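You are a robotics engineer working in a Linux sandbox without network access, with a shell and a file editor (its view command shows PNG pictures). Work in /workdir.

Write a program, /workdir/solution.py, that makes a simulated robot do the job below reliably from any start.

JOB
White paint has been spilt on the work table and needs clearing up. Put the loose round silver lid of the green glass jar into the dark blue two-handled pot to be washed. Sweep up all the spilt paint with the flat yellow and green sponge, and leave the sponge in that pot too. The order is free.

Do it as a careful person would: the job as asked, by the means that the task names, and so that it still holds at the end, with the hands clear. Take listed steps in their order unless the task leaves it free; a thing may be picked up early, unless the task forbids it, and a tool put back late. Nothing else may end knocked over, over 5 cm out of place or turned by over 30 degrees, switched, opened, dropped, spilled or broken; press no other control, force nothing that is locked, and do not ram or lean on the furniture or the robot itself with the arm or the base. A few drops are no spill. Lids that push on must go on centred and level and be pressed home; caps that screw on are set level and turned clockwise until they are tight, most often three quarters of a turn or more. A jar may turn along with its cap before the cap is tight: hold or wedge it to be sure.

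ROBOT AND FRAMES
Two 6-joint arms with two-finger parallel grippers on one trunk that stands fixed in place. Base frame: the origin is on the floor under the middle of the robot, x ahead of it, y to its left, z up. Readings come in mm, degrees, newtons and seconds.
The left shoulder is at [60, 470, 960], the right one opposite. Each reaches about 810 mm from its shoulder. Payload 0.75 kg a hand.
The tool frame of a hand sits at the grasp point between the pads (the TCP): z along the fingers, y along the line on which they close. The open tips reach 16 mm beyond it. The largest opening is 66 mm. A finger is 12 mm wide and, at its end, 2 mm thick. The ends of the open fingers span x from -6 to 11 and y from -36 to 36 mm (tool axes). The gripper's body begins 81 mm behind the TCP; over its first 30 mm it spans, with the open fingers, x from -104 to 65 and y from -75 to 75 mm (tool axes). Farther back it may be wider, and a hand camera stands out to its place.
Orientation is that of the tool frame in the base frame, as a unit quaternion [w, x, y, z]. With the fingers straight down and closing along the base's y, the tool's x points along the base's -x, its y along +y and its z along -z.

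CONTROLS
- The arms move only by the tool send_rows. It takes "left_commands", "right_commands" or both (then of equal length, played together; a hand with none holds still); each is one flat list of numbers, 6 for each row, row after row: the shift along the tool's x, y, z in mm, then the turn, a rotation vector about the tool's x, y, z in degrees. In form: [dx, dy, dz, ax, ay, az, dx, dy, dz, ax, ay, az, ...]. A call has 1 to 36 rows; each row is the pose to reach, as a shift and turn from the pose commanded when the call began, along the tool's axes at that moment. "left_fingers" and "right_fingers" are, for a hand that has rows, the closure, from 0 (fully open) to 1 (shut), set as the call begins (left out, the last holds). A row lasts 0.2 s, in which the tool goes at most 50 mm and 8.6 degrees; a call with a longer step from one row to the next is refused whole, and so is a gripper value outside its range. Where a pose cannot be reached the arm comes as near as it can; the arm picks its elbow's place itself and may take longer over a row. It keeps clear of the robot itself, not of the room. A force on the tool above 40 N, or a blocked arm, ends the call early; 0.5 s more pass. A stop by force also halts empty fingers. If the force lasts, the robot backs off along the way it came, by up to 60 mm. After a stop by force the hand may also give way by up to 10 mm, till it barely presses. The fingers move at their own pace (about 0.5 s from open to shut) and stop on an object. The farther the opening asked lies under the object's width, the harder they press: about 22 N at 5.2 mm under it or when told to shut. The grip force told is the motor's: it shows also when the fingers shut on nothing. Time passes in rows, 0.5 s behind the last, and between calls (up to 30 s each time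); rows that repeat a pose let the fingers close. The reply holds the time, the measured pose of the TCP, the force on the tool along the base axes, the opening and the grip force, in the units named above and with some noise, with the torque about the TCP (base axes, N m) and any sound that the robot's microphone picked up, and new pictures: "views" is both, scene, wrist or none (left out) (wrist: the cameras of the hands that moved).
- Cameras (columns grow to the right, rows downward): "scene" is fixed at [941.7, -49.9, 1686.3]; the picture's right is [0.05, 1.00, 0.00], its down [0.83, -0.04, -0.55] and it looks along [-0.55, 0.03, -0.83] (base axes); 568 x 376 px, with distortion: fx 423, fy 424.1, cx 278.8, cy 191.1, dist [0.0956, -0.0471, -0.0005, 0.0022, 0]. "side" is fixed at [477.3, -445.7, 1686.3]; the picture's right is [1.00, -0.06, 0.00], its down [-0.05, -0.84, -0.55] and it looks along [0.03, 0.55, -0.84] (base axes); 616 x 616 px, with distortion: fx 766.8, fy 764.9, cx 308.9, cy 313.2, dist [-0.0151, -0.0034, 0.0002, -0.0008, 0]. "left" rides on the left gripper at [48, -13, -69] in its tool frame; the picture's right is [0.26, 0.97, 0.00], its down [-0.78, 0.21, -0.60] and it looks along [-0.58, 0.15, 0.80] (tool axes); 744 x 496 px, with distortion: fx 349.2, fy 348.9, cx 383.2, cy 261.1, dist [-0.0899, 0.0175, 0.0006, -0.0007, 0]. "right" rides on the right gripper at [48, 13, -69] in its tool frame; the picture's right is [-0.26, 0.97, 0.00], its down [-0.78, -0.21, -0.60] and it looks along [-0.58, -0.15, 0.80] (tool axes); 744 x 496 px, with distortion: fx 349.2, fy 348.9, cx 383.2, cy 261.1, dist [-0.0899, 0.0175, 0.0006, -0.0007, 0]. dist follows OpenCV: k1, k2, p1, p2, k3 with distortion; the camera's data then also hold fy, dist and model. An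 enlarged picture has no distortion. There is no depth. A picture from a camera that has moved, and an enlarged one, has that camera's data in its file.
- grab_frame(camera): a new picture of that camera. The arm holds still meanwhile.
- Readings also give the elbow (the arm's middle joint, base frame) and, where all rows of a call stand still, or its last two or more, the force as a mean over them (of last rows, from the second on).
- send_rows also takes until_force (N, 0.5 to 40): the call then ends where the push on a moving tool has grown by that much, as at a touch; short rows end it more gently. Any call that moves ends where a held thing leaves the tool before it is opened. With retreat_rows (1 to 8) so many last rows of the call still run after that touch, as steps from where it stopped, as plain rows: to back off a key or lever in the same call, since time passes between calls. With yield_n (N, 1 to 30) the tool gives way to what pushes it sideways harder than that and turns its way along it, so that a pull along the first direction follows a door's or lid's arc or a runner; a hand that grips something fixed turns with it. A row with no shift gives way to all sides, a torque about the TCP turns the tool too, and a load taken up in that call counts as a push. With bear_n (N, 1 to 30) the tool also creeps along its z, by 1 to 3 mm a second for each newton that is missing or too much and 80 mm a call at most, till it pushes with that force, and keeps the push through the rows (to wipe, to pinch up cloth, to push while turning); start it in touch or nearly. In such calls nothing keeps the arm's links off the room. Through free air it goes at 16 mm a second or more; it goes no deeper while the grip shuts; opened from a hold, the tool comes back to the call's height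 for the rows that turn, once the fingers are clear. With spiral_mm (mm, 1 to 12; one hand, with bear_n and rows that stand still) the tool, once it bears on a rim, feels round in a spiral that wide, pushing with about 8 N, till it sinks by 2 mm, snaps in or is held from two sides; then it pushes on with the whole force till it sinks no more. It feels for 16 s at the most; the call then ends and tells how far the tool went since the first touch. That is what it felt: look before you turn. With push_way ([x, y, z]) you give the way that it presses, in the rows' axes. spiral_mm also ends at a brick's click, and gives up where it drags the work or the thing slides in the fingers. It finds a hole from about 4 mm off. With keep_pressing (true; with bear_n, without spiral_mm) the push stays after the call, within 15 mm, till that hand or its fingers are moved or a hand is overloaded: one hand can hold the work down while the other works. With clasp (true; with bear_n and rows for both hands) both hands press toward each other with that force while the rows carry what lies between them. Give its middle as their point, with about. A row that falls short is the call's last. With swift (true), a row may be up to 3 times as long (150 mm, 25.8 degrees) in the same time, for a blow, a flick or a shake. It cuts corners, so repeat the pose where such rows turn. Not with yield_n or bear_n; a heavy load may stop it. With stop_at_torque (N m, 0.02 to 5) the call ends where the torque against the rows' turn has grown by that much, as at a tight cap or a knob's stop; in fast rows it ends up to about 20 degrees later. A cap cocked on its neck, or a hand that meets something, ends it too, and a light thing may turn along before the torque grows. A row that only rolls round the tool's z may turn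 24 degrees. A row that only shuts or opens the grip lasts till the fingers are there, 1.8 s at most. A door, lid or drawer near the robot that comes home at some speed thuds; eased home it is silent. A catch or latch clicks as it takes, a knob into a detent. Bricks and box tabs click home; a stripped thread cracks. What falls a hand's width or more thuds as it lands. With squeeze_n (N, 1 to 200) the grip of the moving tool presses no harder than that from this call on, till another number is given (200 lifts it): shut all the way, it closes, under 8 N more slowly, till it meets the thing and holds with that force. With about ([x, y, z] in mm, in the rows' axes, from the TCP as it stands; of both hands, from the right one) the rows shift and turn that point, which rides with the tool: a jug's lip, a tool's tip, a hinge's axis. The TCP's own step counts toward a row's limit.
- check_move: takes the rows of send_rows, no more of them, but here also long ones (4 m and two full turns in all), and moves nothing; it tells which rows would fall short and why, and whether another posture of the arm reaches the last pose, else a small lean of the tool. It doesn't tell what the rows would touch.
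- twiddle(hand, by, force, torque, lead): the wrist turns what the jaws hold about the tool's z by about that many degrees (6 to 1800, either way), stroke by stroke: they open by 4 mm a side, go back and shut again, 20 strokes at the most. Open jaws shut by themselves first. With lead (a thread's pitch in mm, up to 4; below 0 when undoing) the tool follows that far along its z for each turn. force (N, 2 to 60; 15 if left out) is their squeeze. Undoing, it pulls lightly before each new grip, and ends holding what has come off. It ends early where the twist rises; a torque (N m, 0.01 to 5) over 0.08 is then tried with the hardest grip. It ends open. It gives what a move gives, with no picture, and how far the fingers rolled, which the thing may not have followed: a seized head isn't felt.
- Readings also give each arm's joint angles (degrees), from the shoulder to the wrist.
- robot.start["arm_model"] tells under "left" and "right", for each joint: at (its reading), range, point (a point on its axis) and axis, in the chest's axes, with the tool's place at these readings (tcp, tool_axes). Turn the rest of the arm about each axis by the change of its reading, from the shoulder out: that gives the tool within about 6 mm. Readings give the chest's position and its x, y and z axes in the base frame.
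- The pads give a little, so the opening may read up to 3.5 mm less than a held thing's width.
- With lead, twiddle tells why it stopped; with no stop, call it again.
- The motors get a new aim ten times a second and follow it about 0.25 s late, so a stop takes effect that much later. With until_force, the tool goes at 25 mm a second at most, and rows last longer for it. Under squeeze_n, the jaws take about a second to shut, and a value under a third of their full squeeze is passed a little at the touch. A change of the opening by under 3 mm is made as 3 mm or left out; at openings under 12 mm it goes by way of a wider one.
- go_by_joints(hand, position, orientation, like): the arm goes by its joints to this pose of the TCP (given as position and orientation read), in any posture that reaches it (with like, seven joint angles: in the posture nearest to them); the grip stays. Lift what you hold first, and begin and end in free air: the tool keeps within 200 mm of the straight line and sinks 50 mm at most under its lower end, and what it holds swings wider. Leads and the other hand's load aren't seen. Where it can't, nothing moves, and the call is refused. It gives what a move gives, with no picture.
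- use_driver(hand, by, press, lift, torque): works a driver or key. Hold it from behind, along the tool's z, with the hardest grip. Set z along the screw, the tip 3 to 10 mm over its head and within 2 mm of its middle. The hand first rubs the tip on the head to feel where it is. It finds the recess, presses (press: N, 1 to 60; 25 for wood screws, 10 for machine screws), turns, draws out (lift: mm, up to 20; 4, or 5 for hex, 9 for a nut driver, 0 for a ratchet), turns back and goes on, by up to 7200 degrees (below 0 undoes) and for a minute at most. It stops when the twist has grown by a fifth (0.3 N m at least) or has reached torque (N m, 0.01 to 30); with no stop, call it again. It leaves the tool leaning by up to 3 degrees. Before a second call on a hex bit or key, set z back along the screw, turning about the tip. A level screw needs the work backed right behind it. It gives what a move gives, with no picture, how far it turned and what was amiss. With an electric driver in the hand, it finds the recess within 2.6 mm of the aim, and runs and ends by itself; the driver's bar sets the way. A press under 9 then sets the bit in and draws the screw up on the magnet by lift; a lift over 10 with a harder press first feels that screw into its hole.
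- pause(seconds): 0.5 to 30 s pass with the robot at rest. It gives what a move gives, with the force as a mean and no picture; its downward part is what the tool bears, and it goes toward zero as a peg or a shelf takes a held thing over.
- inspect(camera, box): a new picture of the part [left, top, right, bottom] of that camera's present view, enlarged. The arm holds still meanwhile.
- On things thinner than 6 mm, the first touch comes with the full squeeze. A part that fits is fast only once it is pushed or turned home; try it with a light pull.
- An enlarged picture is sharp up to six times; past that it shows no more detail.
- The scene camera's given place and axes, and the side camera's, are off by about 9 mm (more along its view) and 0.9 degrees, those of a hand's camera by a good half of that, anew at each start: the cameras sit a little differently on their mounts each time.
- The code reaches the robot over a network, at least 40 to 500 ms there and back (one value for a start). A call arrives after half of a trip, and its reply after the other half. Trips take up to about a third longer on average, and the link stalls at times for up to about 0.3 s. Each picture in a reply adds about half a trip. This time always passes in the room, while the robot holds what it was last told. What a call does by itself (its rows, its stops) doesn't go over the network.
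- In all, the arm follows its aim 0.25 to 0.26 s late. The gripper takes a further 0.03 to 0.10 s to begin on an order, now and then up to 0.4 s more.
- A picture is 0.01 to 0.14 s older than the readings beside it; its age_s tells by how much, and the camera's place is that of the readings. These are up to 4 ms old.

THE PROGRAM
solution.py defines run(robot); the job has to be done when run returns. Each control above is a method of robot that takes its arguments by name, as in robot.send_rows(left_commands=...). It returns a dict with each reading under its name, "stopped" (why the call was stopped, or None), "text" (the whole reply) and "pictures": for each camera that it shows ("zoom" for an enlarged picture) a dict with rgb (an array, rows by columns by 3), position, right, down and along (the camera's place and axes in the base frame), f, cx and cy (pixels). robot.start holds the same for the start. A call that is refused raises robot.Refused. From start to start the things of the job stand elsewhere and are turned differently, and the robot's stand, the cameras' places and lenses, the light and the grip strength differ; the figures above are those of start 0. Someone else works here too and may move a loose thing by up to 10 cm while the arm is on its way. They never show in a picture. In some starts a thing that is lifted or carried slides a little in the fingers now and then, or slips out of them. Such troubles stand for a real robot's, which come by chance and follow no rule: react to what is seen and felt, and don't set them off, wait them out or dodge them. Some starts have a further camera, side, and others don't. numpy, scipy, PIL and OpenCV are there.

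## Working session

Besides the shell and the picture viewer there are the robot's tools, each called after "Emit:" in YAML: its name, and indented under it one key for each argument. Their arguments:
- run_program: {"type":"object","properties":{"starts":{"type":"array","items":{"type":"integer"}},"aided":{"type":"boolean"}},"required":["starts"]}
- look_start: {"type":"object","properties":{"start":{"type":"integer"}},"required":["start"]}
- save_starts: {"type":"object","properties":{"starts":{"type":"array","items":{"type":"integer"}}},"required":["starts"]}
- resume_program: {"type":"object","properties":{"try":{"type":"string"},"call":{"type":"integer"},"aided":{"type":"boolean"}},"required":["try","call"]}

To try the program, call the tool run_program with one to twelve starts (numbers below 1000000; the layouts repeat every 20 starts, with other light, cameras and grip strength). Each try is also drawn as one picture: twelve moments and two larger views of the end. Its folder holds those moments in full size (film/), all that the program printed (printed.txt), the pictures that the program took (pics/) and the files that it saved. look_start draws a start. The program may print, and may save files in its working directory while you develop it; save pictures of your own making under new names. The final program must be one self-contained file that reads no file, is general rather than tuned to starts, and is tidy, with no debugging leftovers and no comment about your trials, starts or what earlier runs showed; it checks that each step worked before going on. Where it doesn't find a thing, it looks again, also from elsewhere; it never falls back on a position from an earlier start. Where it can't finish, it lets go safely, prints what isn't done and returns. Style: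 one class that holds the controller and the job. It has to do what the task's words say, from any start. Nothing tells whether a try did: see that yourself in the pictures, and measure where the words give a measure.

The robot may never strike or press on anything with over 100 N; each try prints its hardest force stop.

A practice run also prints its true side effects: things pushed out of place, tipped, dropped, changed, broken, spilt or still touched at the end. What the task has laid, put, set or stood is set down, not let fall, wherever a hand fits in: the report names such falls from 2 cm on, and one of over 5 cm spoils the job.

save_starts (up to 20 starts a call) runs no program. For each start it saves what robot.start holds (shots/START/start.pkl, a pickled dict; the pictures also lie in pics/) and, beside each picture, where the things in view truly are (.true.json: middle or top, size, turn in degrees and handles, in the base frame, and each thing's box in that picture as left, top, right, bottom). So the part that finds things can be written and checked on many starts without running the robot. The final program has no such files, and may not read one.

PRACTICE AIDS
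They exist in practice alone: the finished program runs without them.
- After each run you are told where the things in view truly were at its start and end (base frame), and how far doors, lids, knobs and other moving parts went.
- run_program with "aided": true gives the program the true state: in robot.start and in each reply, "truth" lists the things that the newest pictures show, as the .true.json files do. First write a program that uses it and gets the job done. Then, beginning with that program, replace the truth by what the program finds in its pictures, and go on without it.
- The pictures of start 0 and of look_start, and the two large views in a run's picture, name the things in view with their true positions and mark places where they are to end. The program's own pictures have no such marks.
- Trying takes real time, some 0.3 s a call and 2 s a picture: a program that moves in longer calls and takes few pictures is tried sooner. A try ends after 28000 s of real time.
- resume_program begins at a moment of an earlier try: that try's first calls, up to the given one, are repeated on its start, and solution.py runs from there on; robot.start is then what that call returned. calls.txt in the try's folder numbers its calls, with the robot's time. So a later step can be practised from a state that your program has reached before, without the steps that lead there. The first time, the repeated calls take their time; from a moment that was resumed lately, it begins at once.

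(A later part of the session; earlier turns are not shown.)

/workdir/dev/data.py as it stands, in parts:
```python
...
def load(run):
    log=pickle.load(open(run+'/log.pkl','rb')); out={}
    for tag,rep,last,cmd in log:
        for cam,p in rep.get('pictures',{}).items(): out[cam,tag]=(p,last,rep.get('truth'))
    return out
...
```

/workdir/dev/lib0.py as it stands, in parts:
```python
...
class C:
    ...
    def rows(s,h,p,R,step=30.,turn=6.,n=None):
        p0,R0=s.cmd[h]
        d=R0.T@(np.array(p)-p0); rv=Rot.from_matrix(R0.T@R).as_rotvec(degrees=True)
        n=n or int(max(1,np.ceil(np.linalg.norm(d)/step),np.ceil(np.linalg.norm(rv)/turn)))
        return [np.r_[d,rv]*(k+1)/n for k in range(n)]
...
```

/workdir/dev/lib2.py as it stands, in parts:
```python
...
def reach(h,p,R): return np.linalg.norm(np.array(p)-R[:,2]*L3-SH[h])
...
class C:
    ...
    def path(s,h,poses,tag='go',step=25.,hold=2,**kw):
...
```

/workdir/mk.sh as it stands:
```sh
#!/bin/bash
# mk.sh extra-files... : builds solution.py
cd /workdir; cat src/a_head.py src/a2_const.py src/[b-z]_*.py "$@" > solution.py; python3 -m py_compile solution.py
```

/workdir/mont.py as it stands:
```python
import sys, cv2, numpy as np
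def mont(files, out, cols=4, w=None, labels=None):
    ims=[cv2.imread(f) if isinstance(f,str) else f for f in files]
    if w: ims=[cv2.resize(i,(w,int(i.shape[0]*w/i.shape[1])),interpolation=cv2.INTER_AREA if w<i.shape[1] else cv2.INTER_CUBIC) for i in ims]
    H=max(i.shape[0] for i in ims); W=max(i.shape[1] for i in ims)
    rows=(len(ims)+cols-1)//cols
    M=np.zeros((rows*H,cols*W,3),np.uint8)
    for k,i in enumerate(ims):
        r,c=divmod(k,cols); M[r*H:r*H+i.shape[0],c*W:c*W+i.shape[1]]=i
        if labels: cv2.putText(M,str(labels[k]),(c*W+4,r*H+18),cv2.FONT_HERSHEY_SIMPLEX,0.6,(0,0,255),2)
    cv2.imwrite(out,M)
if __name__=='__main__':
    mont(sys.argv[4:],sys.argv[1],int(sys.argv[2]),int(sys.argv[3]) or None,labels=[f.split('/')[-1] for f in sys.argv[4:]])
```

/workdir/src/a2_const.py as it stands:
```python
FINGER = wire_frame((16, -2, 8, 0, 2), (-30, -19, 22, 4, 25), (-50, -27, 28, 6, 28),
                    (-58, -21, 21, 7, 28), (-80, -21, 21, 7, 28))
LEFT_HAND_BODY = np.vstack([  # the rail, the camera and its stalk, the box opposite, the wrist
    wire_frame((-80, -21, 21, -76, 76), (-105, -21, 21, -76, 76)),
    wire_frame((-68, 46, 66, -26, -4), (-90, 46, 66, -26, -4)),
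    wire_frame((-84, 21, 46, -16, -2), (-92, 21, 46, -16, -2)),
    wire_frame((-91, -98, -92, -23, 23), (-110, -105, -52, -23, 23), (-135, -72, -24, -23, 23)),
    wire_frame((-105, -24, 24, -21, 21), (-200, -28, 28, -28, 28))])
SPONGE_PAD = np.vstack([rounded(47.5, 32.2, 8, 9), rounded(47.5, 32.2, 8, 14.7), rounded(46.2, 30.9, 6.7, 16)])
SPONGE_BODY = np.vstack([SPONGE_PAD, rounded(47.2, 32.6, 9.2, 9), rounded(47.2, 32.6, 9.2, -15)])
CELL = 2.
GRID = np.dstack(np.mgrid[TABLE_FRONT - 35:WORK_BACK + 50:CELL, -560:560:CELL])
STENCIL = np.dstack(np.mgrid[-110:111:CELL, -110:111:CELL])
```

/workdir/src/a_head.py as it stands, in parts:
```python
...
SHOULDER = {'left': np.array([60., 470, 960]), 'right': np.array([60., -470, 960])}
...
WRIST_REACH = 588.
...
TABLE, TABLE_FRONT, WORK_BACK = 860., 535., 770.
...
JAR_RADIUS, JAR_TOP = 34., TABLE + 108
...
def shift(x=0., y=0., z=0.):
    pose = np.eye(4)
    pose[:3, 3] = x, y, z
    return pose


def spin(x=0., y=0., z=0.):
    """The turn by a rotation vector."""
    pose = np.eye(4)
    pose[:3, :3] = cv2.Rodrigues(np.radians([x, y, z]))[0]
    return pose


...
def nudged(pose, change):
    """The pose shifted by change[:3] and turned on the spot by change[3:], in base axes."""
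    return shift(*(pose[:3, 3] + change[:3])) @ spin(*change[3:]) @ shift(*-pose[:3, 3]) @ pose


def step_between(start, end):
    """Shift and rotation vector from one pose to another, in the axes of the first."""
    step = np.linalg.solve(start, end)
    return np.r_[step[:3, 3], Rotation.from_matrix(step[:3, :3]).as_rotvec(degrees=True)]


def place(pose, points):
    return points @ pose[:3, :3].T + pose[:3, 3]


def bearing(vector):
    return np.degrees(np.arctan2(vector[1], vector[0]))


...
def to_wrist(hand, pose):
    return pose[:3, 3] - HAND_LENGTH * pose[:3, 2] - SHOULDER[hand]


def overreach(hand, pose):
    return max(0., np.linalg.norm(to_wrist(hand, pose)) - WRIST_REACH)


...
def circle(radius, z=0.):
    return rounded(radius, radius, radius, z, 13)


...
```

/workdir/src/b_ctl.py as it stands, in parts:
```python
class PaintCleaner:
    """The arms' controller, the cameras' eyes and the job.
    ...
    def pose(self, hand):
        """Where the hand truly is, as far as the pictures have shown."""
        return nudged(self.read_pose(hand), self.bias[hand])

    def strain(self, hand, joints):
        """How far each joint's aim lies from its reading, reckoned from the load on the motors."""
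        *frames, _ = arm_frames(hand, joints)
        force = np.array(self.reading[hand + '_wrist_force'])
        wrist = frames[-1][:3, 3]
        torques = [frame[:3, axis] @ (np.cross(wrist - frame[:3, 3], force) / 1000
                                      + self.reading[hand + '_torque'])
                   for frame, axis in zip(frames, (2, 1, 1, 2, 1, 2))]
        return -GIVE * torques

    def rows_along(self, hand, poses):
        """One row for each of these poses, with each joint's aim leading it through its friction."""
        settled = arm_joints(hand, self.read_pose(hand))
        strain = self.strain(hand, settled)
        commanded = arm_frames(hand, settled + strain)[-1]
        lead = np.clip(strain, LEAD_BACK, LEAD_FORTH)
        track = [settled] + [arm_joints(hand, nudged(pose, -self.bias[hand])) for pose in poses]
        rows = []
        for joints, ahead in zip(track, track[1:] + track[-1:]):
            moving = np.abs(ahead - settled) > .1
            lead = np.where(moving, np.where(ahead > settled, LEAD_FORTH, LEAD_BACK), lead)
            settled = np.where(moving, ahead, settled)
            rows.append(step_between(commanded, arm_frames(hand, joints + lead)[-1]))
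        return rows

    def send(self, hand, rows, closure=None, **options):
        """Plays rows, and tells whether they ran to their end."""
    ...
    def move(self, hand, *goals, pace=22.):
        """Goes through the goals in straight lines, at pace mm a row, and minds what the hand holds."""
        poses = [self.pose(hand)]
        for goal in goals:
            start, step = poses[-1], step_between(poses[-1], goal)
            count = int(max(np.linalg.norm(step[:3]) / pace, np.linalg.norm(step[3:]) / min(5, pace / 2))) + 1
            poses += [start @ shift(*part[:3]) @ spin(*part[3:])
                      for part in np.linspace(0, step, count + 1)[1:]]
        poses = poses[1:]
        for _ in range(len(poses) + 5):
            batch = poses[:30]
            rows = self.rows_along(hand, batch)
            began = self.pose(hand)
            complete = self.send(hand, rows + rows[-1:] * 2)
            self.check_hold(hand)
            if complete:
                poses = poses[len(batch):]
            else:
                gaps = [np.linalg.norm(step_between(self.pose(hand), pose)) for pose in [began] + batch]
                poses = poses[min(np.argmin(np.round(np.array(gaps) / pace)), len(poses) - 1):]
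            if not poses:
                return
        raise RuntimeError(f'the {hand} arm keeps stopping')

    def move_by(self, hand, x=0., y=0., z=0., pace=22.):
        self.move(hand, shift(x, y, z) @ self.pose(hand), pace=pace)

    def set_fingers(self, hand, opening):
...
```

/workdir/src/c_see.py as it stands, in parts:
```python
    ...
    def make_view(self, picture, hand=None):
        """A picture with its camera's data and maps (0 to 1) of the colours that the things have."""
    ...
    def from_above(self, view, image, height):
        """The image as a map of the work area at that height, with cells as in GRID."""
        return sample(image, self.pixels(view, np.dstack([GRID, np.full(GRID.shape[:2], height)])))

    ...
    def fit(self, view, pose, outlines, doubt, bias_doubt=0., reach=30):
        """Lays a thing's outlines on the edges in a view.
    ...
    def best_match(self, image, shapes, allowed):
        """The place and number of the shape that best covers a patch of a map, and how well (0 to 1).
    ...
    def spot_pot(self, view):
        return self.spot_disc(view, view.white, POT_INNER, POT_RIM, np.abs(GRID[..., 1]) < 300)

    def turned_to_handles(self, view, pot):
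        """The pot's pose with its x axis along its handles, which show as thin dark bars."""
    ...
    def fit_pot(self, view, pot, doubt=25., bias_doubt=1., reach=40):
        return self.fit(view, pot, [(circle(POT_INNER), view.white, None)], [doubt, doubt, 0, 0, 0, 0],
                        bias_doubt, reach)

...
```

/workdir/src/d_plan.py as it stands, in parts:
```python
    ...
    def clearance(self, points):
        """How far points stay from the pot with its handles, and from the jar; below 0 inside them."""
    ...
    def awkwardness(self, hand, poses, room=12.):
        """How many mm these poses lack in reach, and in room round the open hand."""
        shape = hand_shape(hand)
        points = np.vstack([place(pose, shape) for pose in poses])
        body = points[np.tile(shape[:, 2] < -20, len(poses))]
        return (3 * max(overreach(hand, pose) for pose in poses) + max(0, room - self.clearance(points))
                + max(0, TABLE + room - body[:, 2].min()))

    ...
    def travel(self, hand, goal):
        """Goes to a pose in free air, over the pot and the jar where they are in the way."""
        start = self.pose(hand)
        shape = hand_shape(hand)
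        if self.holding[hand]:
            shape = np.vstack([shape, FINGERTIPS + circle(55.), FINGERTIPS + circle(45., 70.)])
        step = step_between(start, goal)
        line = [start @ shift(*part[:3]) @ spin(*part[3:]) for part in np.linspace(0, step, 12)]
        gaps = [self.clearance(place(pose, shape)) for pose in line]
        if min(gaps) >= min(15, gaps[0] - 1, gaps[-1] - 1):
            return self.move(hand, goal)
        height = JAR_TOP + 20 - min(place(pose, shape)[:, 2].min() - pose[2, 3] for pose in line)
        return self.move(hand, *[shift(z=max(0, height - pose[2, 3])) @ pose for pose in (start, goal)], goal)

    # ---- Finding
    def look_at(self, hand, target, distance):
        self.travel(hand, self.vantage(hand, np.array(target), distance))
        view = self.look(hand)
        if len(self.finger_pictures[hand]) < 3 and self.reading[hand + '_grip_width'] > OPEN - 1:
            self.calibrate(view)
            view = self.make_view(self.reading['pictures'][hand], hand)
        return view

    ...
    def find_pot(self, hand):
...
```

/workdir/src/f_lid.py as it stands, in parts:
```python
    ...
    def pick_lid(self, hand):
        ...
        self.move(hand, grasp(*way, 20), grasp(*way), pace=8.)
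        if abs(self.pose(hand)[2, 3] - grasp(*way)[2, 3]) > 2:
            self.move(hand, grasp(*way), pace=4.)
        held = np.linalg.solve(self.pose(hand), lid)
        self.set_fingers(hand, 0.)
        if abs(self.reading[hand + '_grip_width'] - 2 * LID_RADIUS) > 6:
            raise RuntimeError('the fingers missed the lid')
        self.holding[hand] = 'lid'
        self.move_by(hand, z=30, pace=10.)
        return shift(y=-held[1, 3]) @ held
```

View /workdir/start0/pics/000_scene.png

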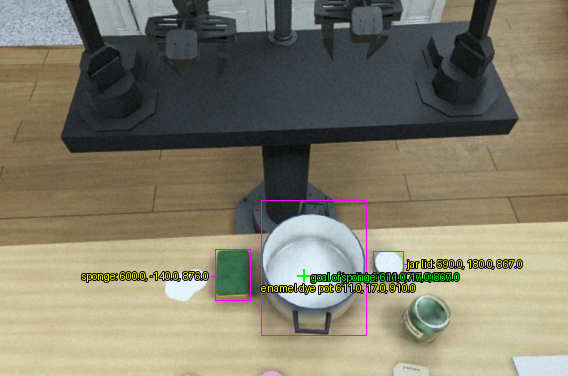

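View /workdir/start0/pics/000_side.png

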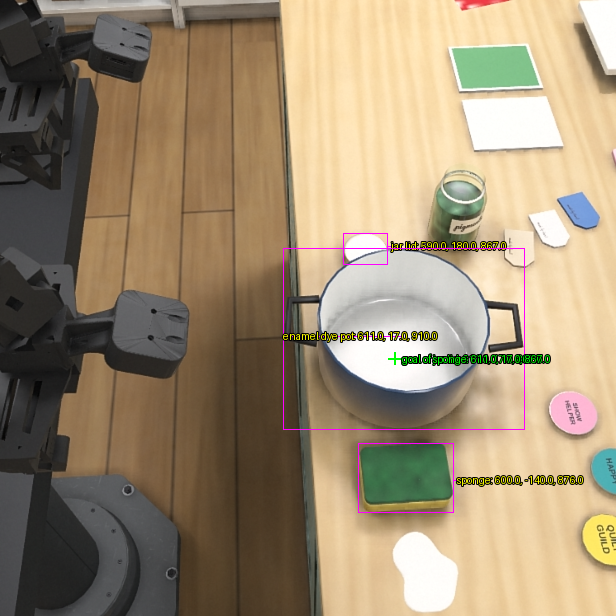

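```bash
cd /workdir; ls runs | tail -20; ls runs/014_start*/ | head -30; python3 mont.py view/a.png 3 500 $(for s in runs/014_start*; do echo $s/v01.jpg $s/v02.jpg $s/v03.jpg; done | head -3)
```

```text
010_start13
010_start14
010_start3
010_start7
010_start9
011_start0
011_start14
011_start7
011_start9
012_start9
013_start0
013_start14
013_start17
013_start5
013_start7
013_start9
014_start14
014_start17
014_start5
014_start9
runs/014_start14/:
calls.txt
dbg.txt
film
film.png
log.pkl
pics
printed.txt
solution.py
v00.jpg
v01.jpg
v02.jpg
v03.jpg
v04.jpg

runs/014_start17/:
calls.txt
dbg.txt
film
film.png
log.pkl
pics
printed.txt
solution.py
v00.jpg
v01.jpg
v02.jpg
v03.jpg
v04.jpg
v05.jpg
```

View /workdir/view/a.png

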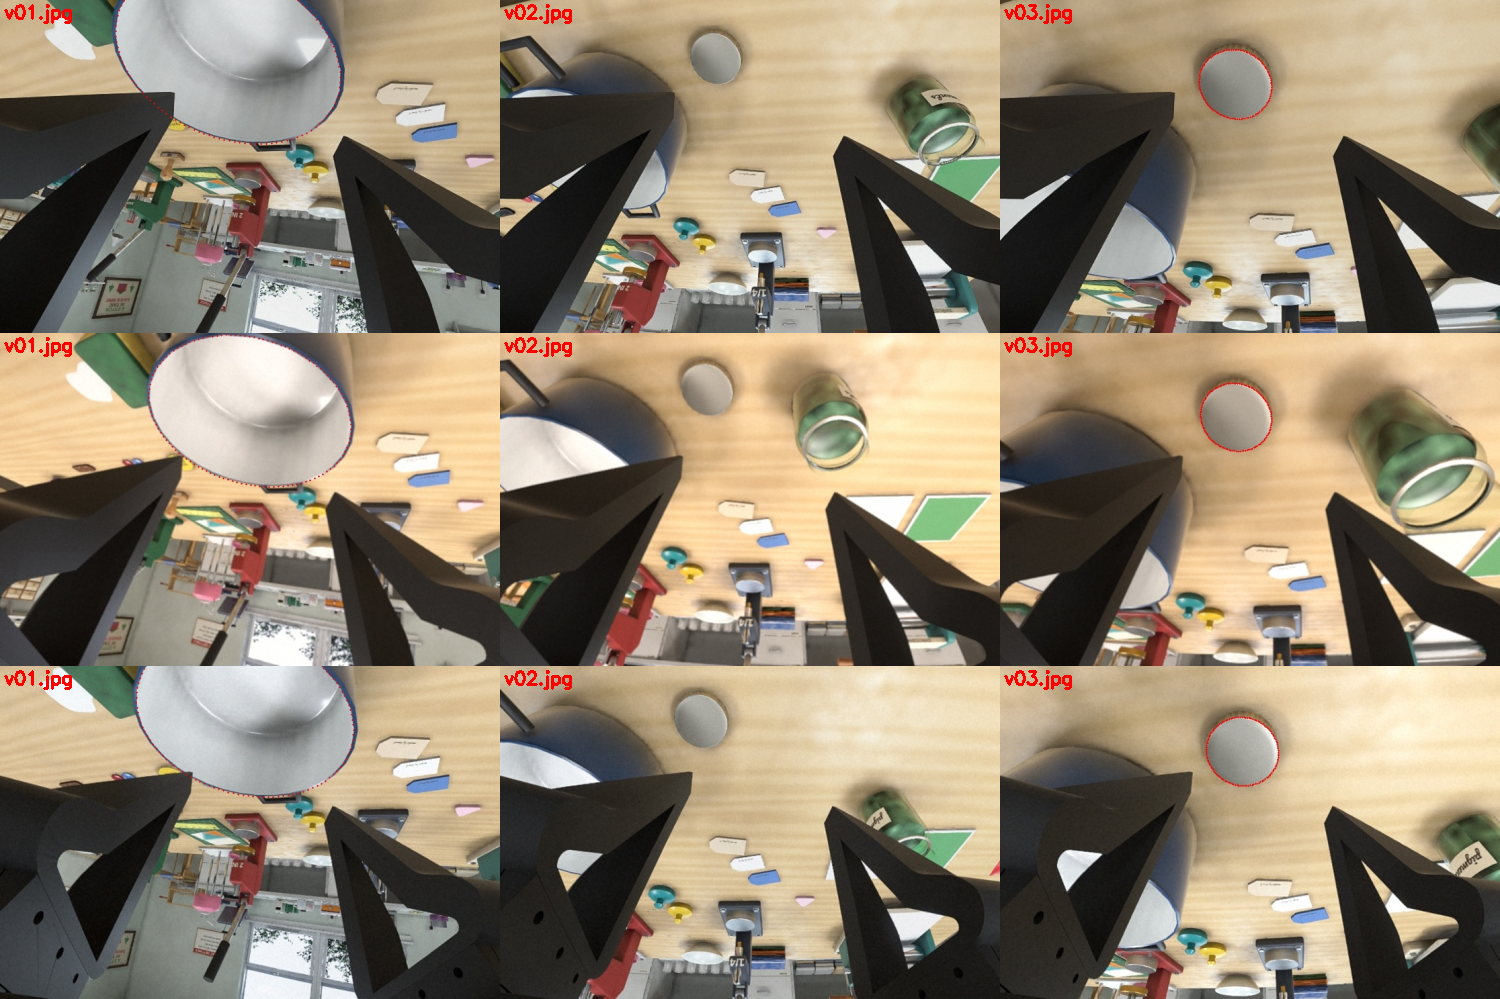

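```bash
cd /workdir; python3 - <<'E'
import re
def sub(f,a,b):
    s=open(f).read(); assert s.count(a)==1,(f,a,s.count(a)); open(f,'w').write(s.replace(a,b))
sub('src/a_head.py','''def overreach(hand, pose):
    return max(0., np.linalg.norm(to_wrist(hand, pose)) - WRIST_REACH)
''','''def hoisted(hand, pose, height):
    """The pose swung up round the shoulder by about that height, which takes no more reach."""
    x, y, _ = pose[:3, 3] - SHOULDER[hand]
    swing = spin(*np.degrees(height / (x * x + y * y)) * np.array([y, -x, 0]))
    return shift(*SHOULDER[hand]) @ swing @ shift(*-SHOULDER[hand]) @ pose


def line_between(start, end, count):
    """That many poses on the straight way, the end included."""
    return [start @ shift(*part[:3]) @ spin(*part[3:])
            for part in np.linspace(0, step_between(start, end), count + 1)[1:]]
''')
sub('src/b_ctl.py','''    def strain(self''','''    def overreach(self, hand, pose):
        return max(0., np.linalg.norm(to_wrist(hand, nudged(pose, -self.bias[hand]))) - WRIST_REACH)

    def within_reach(self, hand, pose):
        """The pose, drawn in where it would all but straighten the elbow."""
        outward = to_wrist(hand, pose)
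        return shift(*-outward / np.linalg.norm(outward) * max(0., self.overreach(hand, pose) - 4)) @ pose

    def strain(self''')
sub('src/b_ctl.py','''        return rows

''','''        count = int(max(np.linalg.norm(rows[0][:3]) / 45, np.linalg.norm(rows[0][3:]) / 8)) + 1
        return [*np.linspace(0, rows[0], count + 1)[1:-1], *rows]

''')
sub('src/b_ctl.py','''            start, step = poses[-1], step_between(poses[-1], goal)
''','''            step = step_between(poses[-1], goal)
''')
sub('src/b_ctl.py','''            poses += [start @ shift(*part[:3]) @ spin(*part[3:])
                      for part in np.linspace(0, step, count + 1)[1:]]
        poses = poses[1:]
''','''            poses += line_between(poses[-1], goal, count)
        poses = [self.within_reach(hand, pose) for pose in poses[1:]]
''')
sub('src/b_ctl.py','''    def move_by(self, hand, x=0., y=0., z=0., pace=22.):
        self.move(hand, shift(x, y, z) @ self.pose(hand), pace=pace)
''','''    def lift(self, hand, height, pace=12.):
        self.move(hand, hoisted(hand, self.pose(hand), height), pace=pace)
''')
sub('src/d_plan.py','3 * max(overreach(hand','3 * max(self.overreach(hand')
sub('src/d_plan.py','''        step = step_between(start, goal)
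        line = [start @ shift(*part[:3]) @ spin(*part[3:]) for part in np.linspace(0, step, 12)]
        gaps = [self.clearance(place(pose, shape)) for pose in line]
        if min(gaps) >= min(15, gaps[0] - 1, gaps[-1] - 1):
            return self.move(hand, goal)
        height = JAR_TOP + 20 - min(place(pose, shape)[:, 2].min() - pose[2, 3] for pose in line)
        return self.move(hand, *[shift(z=max(0, height - pose[2, 3])) @ pose for pose in (start, goal)], goal)
''','''        room = min(15, *(self.clearance(place(pose, shape)) - 1 for pose in (start, goal)))
        for height in range(int(TABLE), int(JAR_TOP) + 200, 20):
            way = [hoisted(hand, pose, max(0, height - pose[2, 3])) for pose in (start, goal)]
            if all(self.clearance(place(pose, shape)) >= room for pose in line_between(*way, 15)):
                break
        self.move(hand, *way, goal)
''')
sub('src/f_lid.py','self.move_by(hand, z=30, pace=10.)','self.lift(hand, 30)')
E
cat > dev/x2.py <<'E'
def run(robot):
    c=PaintCleaner(robot); h='left'
    c.find_pot(h)
    for d in (260,180):
        v=c.look_at(h,place(c.pot,np.array([-105,0,0.])),d); c.fit_pot(v,c.pot,8,1,12)
    c.look_at(h,(650,c.pot[1,3]+220,TABLE),320)
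    c.look_at('right',(620,c.pot[1,3]-220,TABLE),300)
    c.look_at('right',(605,c.pot[1,3]-270,TABLE),200)
E
./mk.sh dev/x2.py dev/dbg.py
```

```text
(no output)
```

Emit:
run_program:
  starts: [20,21,22,27,30,33]
  aided: true

```text
start 20: the program ran to its end; ended at 35 s after 14 calls; force stops 0; side effects: none; picture: runs/015_start20/film.png
truly, at the start (base frame, mm): jar lid middle [590.0, 180.0, 867.0], turned 90.0 degrees; enamel dye pot middle [611.0, 17.0, 910.0], turned 174.0 degrees; sponge middle [600.0, -140.0, 876.0]
truly, at the end (base frame, mm): jar lid middle [590.0, 180.0, 867.0], turned 90.0 degrees; enamel dye pot middle [611.0, 17.0, 910.0], turned 174.0 degrees; sponge middle [600.0, -140.0, 876.0]; pigment jar middle [714.0, 214.0, 914.0], turned 19.0 degrees; coat button middle [800.0, -335.0, 862.0], turned 142.0 degrees; badge blank middle [810.0, -220.0, 863.0], turned -90.0 degrees; coat button middle [800.0, -370.0, 862.0], turned 56.0 degrees; coat button middle [835.0, -335.0, 862.0], turned -48.0 degrees; coat button middle [835.0, -370.0, 862.0], turned 165.0 degrees; badge blank middle [840.0, -145.0, 863.0], turned -90.0 degrees; badge blank middle [810.0, -70.0, 863.0], turned -90.0 degrees; plywood hang tag middle [800.0, 179.0, 862.0], turned -101.0 degrees; plywood hang tag middle [850.0, 209.0, 862.0], turned -79.0 degrees; embossing folder middle [840.0, 420.0, 862.0], turned 90.0 degrees; leather fob middle [800.0, -550.0, 863.0], turned 90.0 degrees; rubber stamp middle [950.0, -340.0, 899.0], turned -100.0 degrees

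start 21: the program ran to its end; ended at 31 s after 13 calls; force stops 0; side effects: none; picture: runs/015_start21/film.png
truly, at the start (base frame, mm): jar lid middle [590.0, 230.0, 867.0], turned 90.0 degrees; enamel dye pot middle [655.0, 70.0, 910.0], turned -180.0 degrees; sponge middle [632.0, -85.0, 876.0]
truly, at the end (base frame, mm): jar lid middle [590.0, 230.0, 867.0], turned 90.0 degrees; enamel dye pot middle [655.0, 70.0, 910.0], turned -180.0 degrees; sponge middle [632.0, -85.0, 876.0]; coat button middle [800.0, -285.0, 862.0], turned 142.0 degrees; badge blank middle [810.0, -170.0, 863.0], turned -90.0 degrees; pigment jar middle [757.0, 335.0, 914.0], turned -41.0 degrees; coat button middle [800.0, -320.0, 862.0], turned 56.0 degrees; badge blank middle [840.0, -95.0, 863.0], turned -90.0 degrees; badge blank middle [810.0, -20.0, 863.0], turned -90.0 degrees; plywood hang tag middle [800.0, 229.0, 862.0], turned -101.0 degrees; plywood hang tag middle [850.0, 259.0, 862.0], turned -79.0 degrees; leather fob middle [800.0, -500.0, 863.0], turned 90.0 degrees; embossing folder middle [840.0, 470.0, 862.0], turned 90.0 degrees; rubber stamp middle [950.0, -290.0, 899.0], turned -100.0 degrees; leather fob middle [845.0, -480.0, 863.0], turned 87.0 degrees; plywood hang tag middle [900.0, 289.0, 862.0], turned -75.0 degrees

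start 22: the program ran to its end; ended at 28 s after 13 calls; force stops 0; side effects: none; picture: runs/015_start22/film.png
truly, at the start (base frame, mm): jar lid middle [590.0, 230.0, 867.0], turned 90.0 degrees; enamel dye pot middle [643.0, 54.0, 910.0], turned 1.0 degrees; sponge middle [600.0, -90.0, 876.0]
truly, at the end (base frame, mm): jar lid middle [590.0, 230.0, 867.0], turned 90.0 degrees; enamel dye pot middle [643.0, 54.0, 910.0], turned 1.0 degrees; sponge middle [600.0, -90.0, 876.0]; pigment jar middle [687.0, 413.0, 914.0], turned -90.0 degrees; coat button middle [800.0, -285.0, 862.0], turned 142.0 degrees; badge blank middle [810.0, -170.0, 863.0], turned -90.0 degrees; coat button middle [835.0, -285.0, 862.0], turned -48.0 degrees; badge blank middle [840.0, -95.0, 863.0], turned -90.0 degrees; badge blank middle [810.0, -20.0, 863.0], turned -90.0 degrees; plywood hang tag middle [800.0, 229.0, 862.0], turned -101.0 degrees; leather fob middle [800.0, -500.0, 863.0], turned 90.0 degrees; leather fob middle [845.0, -480.0, 863.0], turned 87.0 degrees; plywood hang tag middle [850.0, 259.0, 862.0], turned -79.0 degrees; rubber stamp middle [950.0, -290.0, 899.0], turned -100.0 degrees; embossing folder middle [840.0, 470.0, 862.0], turned 90.0 degrees; plywood hang tag middle [900.0, 289.0, 862.0], turned -75.0 degrees

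start 27: the program ran to its end; ended at 27 s after 13 calls; force stops 0; side effects: none; picture: runs/015_start27/film.png
truly, at the start (base frame, mm): jar lid middle [590.0, 230.0, 867.0], turned 90.0 degrees; enamel dye pot middle [682.0, 67.0, 910.0], turned -178.0 degrees; sponge middle [600.0, -90.0, 876.0]
truly, at the end (base frame, mm): jar lid middle [590.0, 230.0, 867.0], turned 90.0 degrees; enamel dye pot middle [682.0, 67.0, 910.0], turned -178.0 degrees; sponge middle [600.0, -90.0, 876.0]; pigment jar middle [693.0, 395.0, 914.0], turned 125.0 degrees; coat button middle [800.0, -285.0, 862.0], turned 142.0 degrees; coat button middle [800.0, -320.0, 862.0], turned 56.0 degrees; badge blank middle [810.0, -170.0, 863.0], turned -90.0 degrees; coat button middle [835.0, -285.0, 862.0], turned -48.0 degrees; coat button middle [835.0, -320.0, 862.0], turned 165.0 degrees; badge blank middle [840.0, -95.0, 863.0], turned -90.0 degrees; plywood hang tag middle [800.0, 229.0, 862.0], turned -101.0 degrees; badge blank middle [810.0, -20.0, 863.0], turned -90.0 degrees; plywood hang tag middle [850.0, 259.0, 862.0], turned -79.0 degrees; leather fob middle [800.0, -500.0, 863.0], turned 90.0 degrees; embossing folder middle [840.0, 470.0, 862.0], turned 90.0 degrees; leather fob middle [845.0, -480.0, 863.0], turned 87.0 degrees

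start 30: the program ran to its end; ended at 30 s after 13 calls; force stops 0; side effects: none; picture: runs/015_start30/film.png
truly, at the start (base frame, mm): jar lid middle [590.0, 180.0, 867.0], turned 90.0 degrees; enamel dye pot middle [634.0, 4.0, 910.0], turned 0.0 degrees; sponge middle [641.0, -144.0, 876.0]
truly, at the end (base frame, mm): jar lid middle [590.0, 180.0, 867.0], turned 90.0 degrees; enamel dye pot middle [634.0, 4.0, 910.0], turned 0.0 degrees; sponge middle [641.0, -144.0, 876.0]; coat button middle [800.0, -335.0, 862.0], turned 142.0 degrees; badge blank middle [810.0, -220.0, 863.0], turned -90.0 degrees; coat button middle [800.0, -370.0, 862.0], turned 56.0 degrees; pigment jar middle [698.0, 431.0, 914.0], turned 109.0 degrees; coat button middle [835.0, -335.0, 862.0], turned -48.0 degrees; coat button middle [835.0, -370.0, 862.0], turned 165.0 degrees; badge blank middle [840.0, -145.0, 863.0], turned -90.0 degrees; badge blank middle [810.0, -70.0, 863.0], turned -90.0 degrees; plywood hang tag middle [800.0, 179.0, 862.0], turned -101.0 degrees; leather fob middle [800.0, -550.0, 863.0], turned 90.0 degrees; plywood hang tag middle [850.0, 209.0, 862.0], turned -79.0 degrees; leather fob middle [845.0, -530.0, 863.0], turned 87.0 degrees; rubber stamp middle [950.0, -340.0, 899.0], turned -100.0 degrees

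start 33: the program ran to its end; ended at 32 s after 13 calls; force stops 0; side effects: none; picture: runs/015_start33/film.png
truly, at the start (base frame, mm): jar lid middle [590.0, 230.0, 867.0], turned 90.0 degrees; enamel dye pot middle [655.0, 70.0, 910.0], turned -180.0 degrees; sponge middle [661.0, -83.0, 876.0]
truly, at the end (base frame, mm): jar lid middle [590.0, 230.0, 867.0], turned 90.0 degrees; enamel dye pot middle [655.0, 70.0, 910.0], turned -180.0 degrees; sponge middle [661.0, -83.0, 876.0]; pigment jar middle [660.0, 379.0, 914.0], turned -101.0 degrees; coat button middle [800.0, -285.0, 862.0], turned 142.0 degrees; coat button middle [800.0, -320.0, 862.0], turned 56.0 degrees; badge blank middle [810.0, -170.0, 863.0], turned -90.0 degrees; coat button middle [835.0, -285.0, 862.0], turned -48.0 degrees; coat button middle [835.0, -320.0, 862.0], turned 165.0 degrees; badge blank middle [840.0, -95.0, 863.0], turned -90.0 degrees; plywood hang tag middle [800.0, 229.0, 862.0], turned -101.0 degrees; badge blank middle [810.0, -20.0, 863.0], turned -90.0 degrees; plywood hang tag middle [850.0, 259.0, 862.0], turned -79.0 degrees; leather fob middle [800.0, -500.0, 863.0], turned 90.0 degrees; embossing folder middle [840.0, 470.0, 862.0], turned 90.0 degrees; leather fob middle [845.0, -480.0, 863.0], turned 87.0 degrees
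```

```bash
cd /workdir; python3 mont.py view/a.png 5 400 $(for s in runs/015_start*; do echo $s/v02.jpg $s/v03.jpg $s/v04.jpg $s/v05.jpg $s/v06.jpg; done); grep fit runs/015_start*/dbg.txt | cut -c10-; python3 - <<'E'
import json,glob
for s in range(20):
    d={}
    for f in glob.glob(f'shots/{s}/pics/*.true.json'):
        j=json.load(open(f)); j=j if isinstance(j,list) else j.get('things',j)
        for t in j: d[t['name']]=t
    print(s,*[ [round(x) for x in d[n]['centre'][:2]] if n in d else None for n in ('enamel dye pot','sponge','jar lid','pigment jar')],end=' | ')
E
```

```text
start20/dbg.txt:      fit v01 [606.7  25.9 960.    0.    0.    0. ] d [0.7 7.9 0. ] bias [-2.1  1.8 -1.2] q 0.70
start20/dbg.txt:      fit v02 [604.5  30.8 960.    0.    0.    0. ] d [-2.2  4.8  0. ] bias [-4.2  1.7 -1.9] q 0.85
start20/dbg.txt:      fit v03 [606.3  28.2 960.    0.    0.    0. ] d [-0.4  2.3  0. ] bias [-2.9  1.5 -1.9] q 0.91
start21/dbg.txt:      fit v01 [651.2  72.8 960.    0.    0.    0. ] d [-12.8   2.8   0. ] bias [-5.1 -0.2  1.7] q 0.90
start21/dbg.txt:      fit v02 [647.1  77.5 960.    0.    0.    0. ] d [-4.1  4.7  0. ] bias [-7.3  0.   1.6] q 0.95
start21/dbg.txt:      fit v03 [648.8  74.2 960.    0.    0.    0. ] d [-2.4  1.4  0. ] bias [-5.6  0.3  1.1] q 0.97
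start22/dbg.txt:      fit v01 [639.1  55.  960.    0.    0.    0. ] d [-14.9   1.    0. ] bias [-4.4 -1.2  2.2] q 0.87
start22/dbg.txt:      fit v02 [636.8  63.3 960.    0.    0.    0. ] d [-2.3  8.4  0. ] bias [-7.9 -0.7  2.1] q 0.85
start22/dbg.txt:      fit v03 [637.3  59.  960.    0.    0.    0. ] d [-1.8  4.   0. ] bias [-6.1 -0.7  1.6] q 0.94
start27/dbg.txt:      fit v01 [676.1  70.6 960.    0.    0.    0. ] d [-7.9 -3.4  0. ] bias [-3.1 -1.9  1.3] q 0.88
start27/dbg.txt:      fit v02 [673.2  75.4 960.    0.    0.    0. ] d [-2.9  4.8  0. ] bias [-7.4 -1.3  0.7] q 0.89
start27/dbg.txt:      fit v03 [675.2  71.7 960.    0.    0.    0. ] d [-0.9  1.1  0. ] bias [-4.6 -1.5  0.7] q 0.94
start30/dbg.txt:      fit v01 [628.2   9.3 960.    0.    0.    0. ] d [-5.8  3.3  0. ] bias [-4.4 -0.  -0.1] q 0.93
start30/dbg.txt:      fit v02 [624.3  11.  960.    0.    0.    0. ] d [-3.9  1.7  0. ] bias [-7.2 -0.1 -0.3] q 0.88
start30/dbg.txt:      fit v03 [627.2   9.5 960.    0.    0.    0. ] d [-0.9  0.2  0. ] bias [-4.7  0.3 -0.7] q 0.95
start33/dbg.txt:      fit v01 [649.7  70.5 960.    0.    0.    0. ] d [-10.3  -5.5   0. ] bias [-3.1 -2.5  2.2] q 0.89
start33/dbg.txt:      fit v02 [646.5  74.  960.    0.    0.    0. ] d [-3.2  3.5  0. ] bias [-7.  -2.5  2.3] q 0.92
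start33/dbg.txt:      fit v03 [648.5  71.  960.    0.    0.    0. ] d [-1.2  0.5  0. ] bias [-4.  -2.1  2.2] q 0.96
0 [611, 17] [600, -140] [590, 180] None | 1 [655, 70] [632, -85] [590, 230] None | 2 [643, 54] [600, -90] [590, 230] None | 3 [655, 120] [586, -32] [590, 280] None | 4 [636, 70] [600, -90] [590, 230] None | 5 [655, 70] [600, -90] [590, 230] None | 6 [655, 70] [638, -85] [590, 230] None | 7 [682, 67] [600, -90] [590, 230] None | 8 [639, 71] [600, -90] [590, 230] None | 9 [655, 70] [642, -82] [590, 230] None | 10 [634, 4] [641, -144] [590, 180] None | 11 [655, 70] [600, -90] [590, 230] None | 12 [644, 73] [595, -82] [590, 230] None | 13 [655, 70] [661, -83] [590, 230] None | 14 [655, 70] [573, -84] [590, 230] None | 15 [655, 70] [613, -88] [590, 230] None | 16 [655, 70] [594, -79] [590, 230] None | 17 [655, 70] [600, -90] [590, 230] None | 18 [655, 70] [600, -90] [590, 230] None | 19 [668, 73] [600, -90] [590, 230] None | 
```

View /workdir/view/a.png

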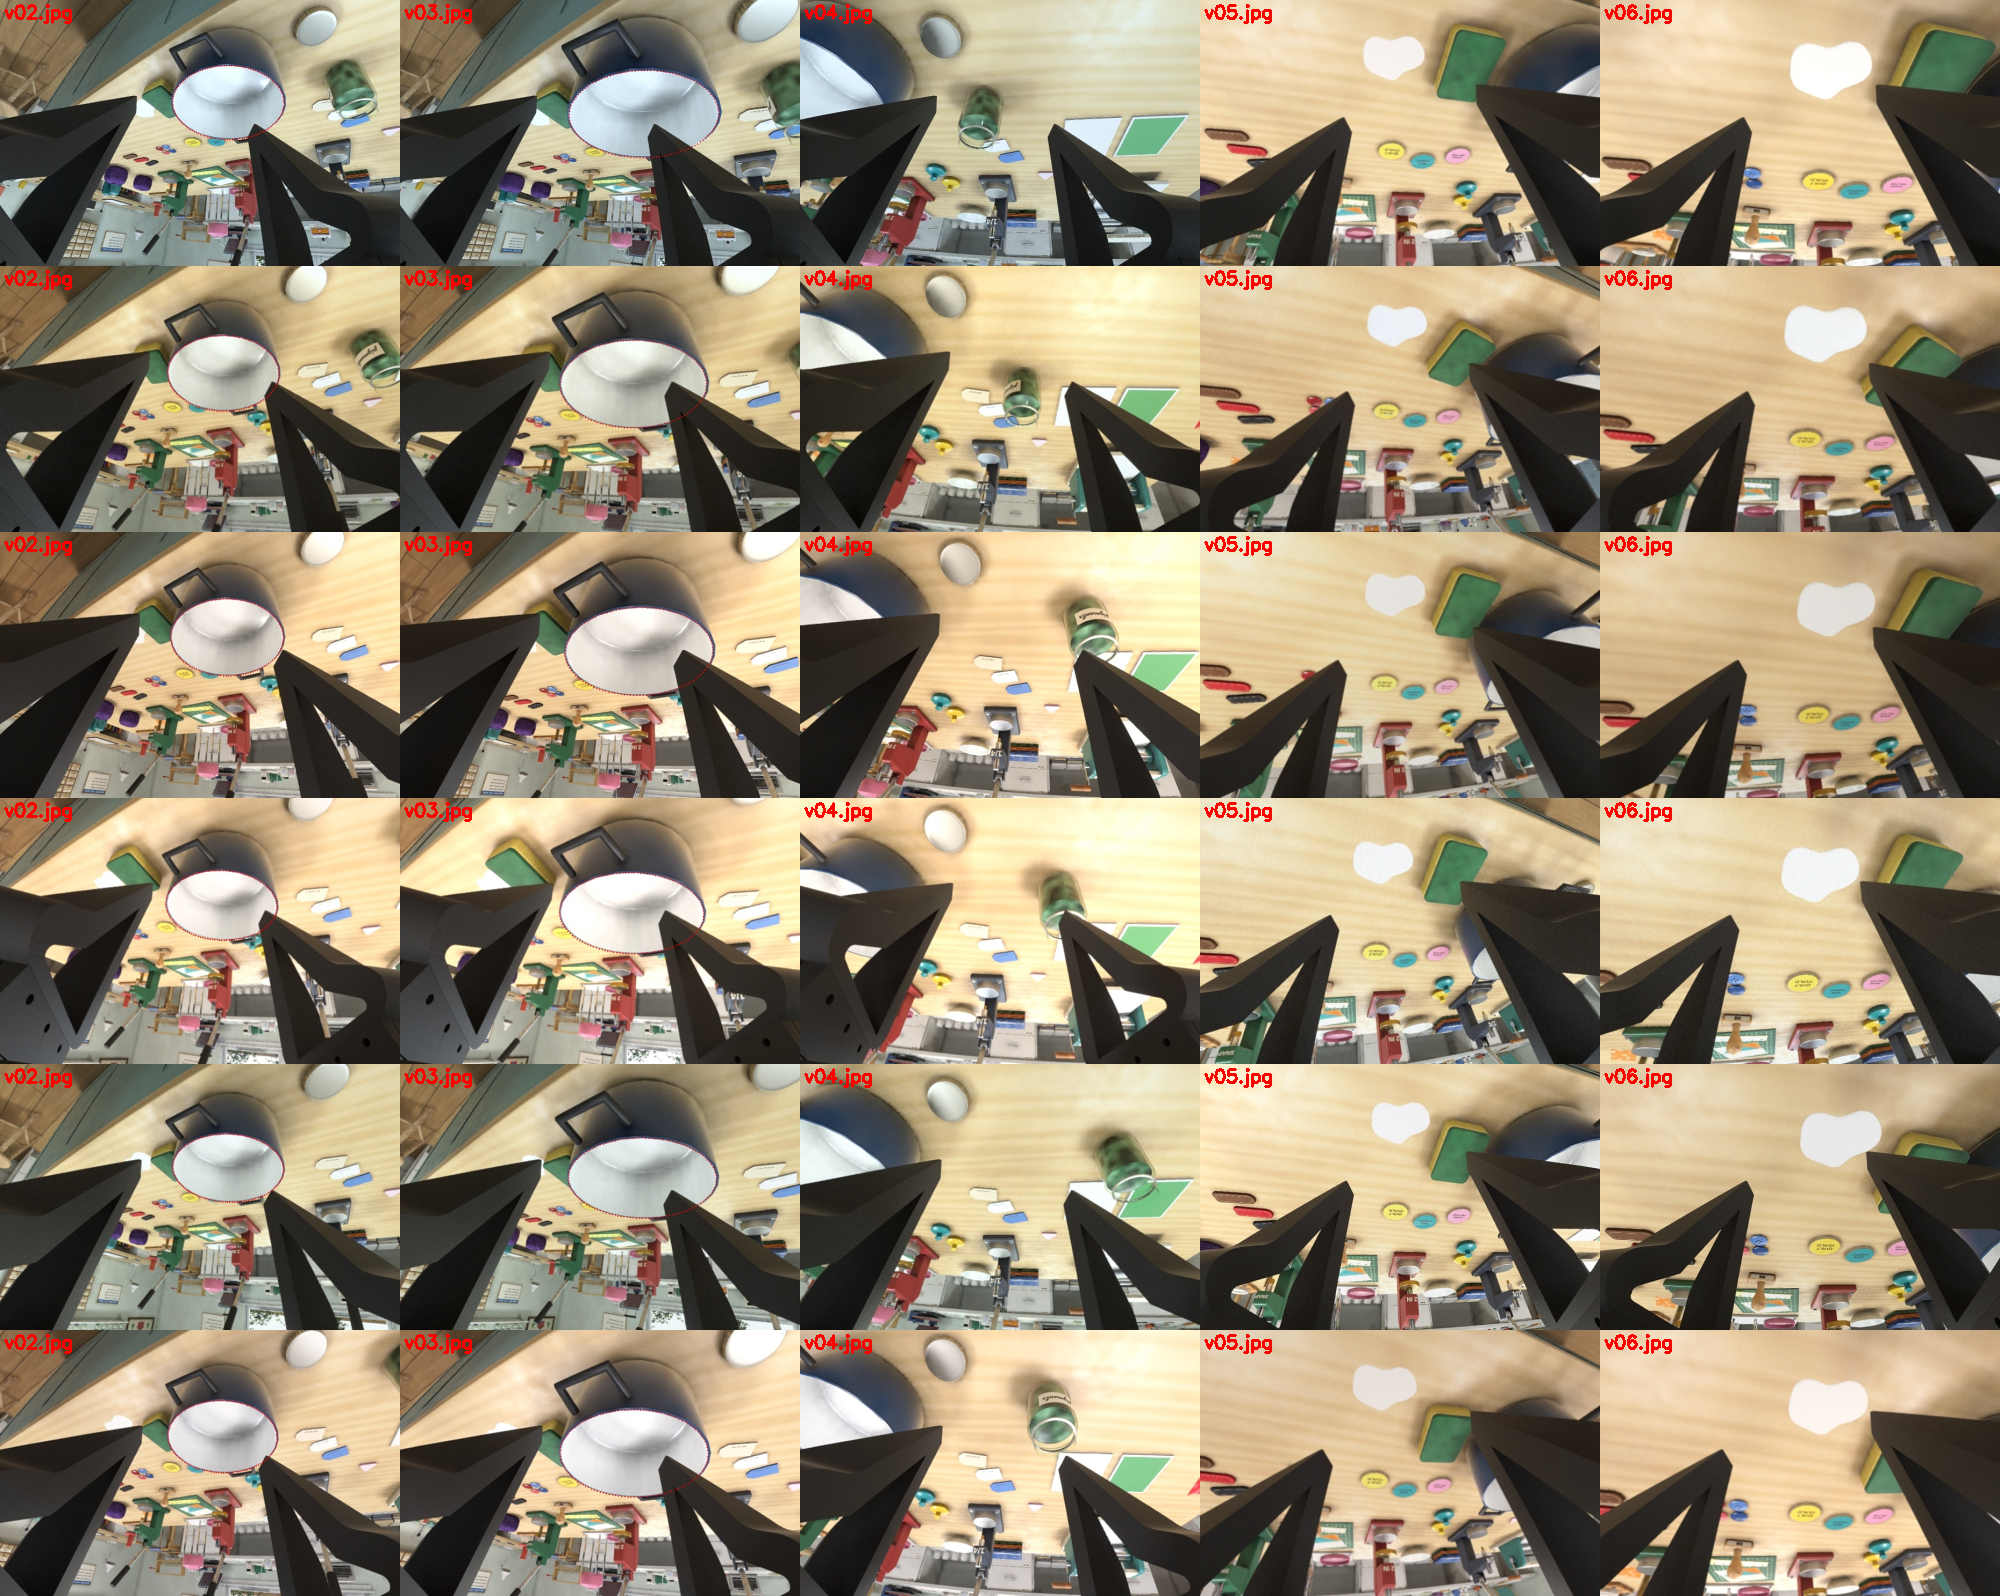

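```bash
cd /workdir; cat > dev/off2.py <<'E'
import sys,time,pickle,glob; sys.path.insert(0,'/workdir')
exec(''.join(open(f).read() for f in ['/workdir/src/a_head.py','/workdir/src/a2_const.py']+sorted(glob.glob('/workdir/src/[b-y]_*.py'))))
from mont import mont
np.set_printoptions(suppress=True, precision=1, linewidth=200)
_st=pickle.load(open('/workdir/shots/0/start.pkl','rb'))
def load(run): return pickle.load(open('/workdir/runs/%s/log.pkl'%run,'rb'))
def at(e):
    c=PaintCleaner(SimpleNamespace(start=_st)); c.reading=e['reading']; c.bias={h:b.copy() for h,b in e['bias'].items()}; c.mount=e['mount']; c.pot=e['pot']; c.holding=e['holding']
    for k,v in e.get('more',{}).items(): setattr(c,k,v)
    return c,c.make_view(e['pic'],e['hand'])
def truth(e,name): return ([t for t in e['reading'].get('truth',[]) if t['name']==name]+[None])[0]
def gray(m): return cv2.cvtColor(np.nan_to_num(m*255,nan=90).clip(0,255).astype('uint8'),cv2.COLOR_GRAY2BGR)
E
cat > dev/t1.py <<'E'
from off2 import *
import off2
R=['015_start%d'%s for s in (20,21,22,27,30,33)]; L=[load(r) for r in R]
for rad in (91,92,93):
    E=[]
    for l in L:
        for k in (1,2,3):
            c,v=at(l[k]); T=np.array(truth(l[1],'enamel dye pot')['centre'][:2]); c.bias['left']=np.zeros(6)
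            p,b,q=c.fit(v,c.spot_pot(v),[(circle(rad),v.white,None)],[25,25,0,0,0,0],2.,40); E.append(np.r_[p[:2,3]-T,b[2]])
            if rad==92 and k>1: print(round(bearing(c.turned_to_handles(v,p)[:2,0]) if not c.bias['left'].__setitem__(slice(None),b) else 0),end=' ')
    E=np.array(E).reshape(-1,3,3); print(rad,E.mean(0).ravel(),E.std(0).ravel())
ims=[]
for l in L:
    c,v=at(l[4]); a,b=(c.from_above(v,v.green,TABLE+h) for h in (20,70)); m=np.minimum(a,b)
    cen,_,sc=c.best_match(m,[lambda p:np.linalg.norm(p,axis=-1)-30],GRID[...,1]>c.pot[1,3]); print(cen,sc)
    ims+=[gray(a[:,300:]),gray(b[:,300:]),gray(m[:,300:])]
    for k in (5,6):
        c,v=at(l[k]); ims.append(gray(c.from_above(v,v.white,TABLE)[:,60:320]))
mont(ims,'/workdir/view/a.png',5)
E
cd dev; python3 t1.py
```

```text
91 [-4.8  3.7 -3.7 -7.9  8.4 -7.  -6.1  5.3 -4.7] [0.9 2.8 1.  1.3 2.9 1.2 0.7 3.  1.1]
-10 -14 -16 -8 -18 -18 -24 -6 -12 -8 -10 -10 92 [-2.6  2.5 -2.3 -5.4  7.3 -4.8 -4.   4.5 -3.2] [1.8 2.8 0.9 1.2 2.9 1.2 0.7 3.  1. ]
93 [-1.7  1.4 -0.7 -3.   6.2 -2.7 -1.9  3.7 -1.8] [0.6 2.8 1.1 1.2 2.9 1.2 0.7 2.9 1. ]
[768. 514.] 0.6822084
[750. 344.] 0.33012688
[698. 434.] 0.40785816
[682. 396.] 0.1106437
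[768. 488.] 0.5819304
[668. 382.] 0.34806496
```

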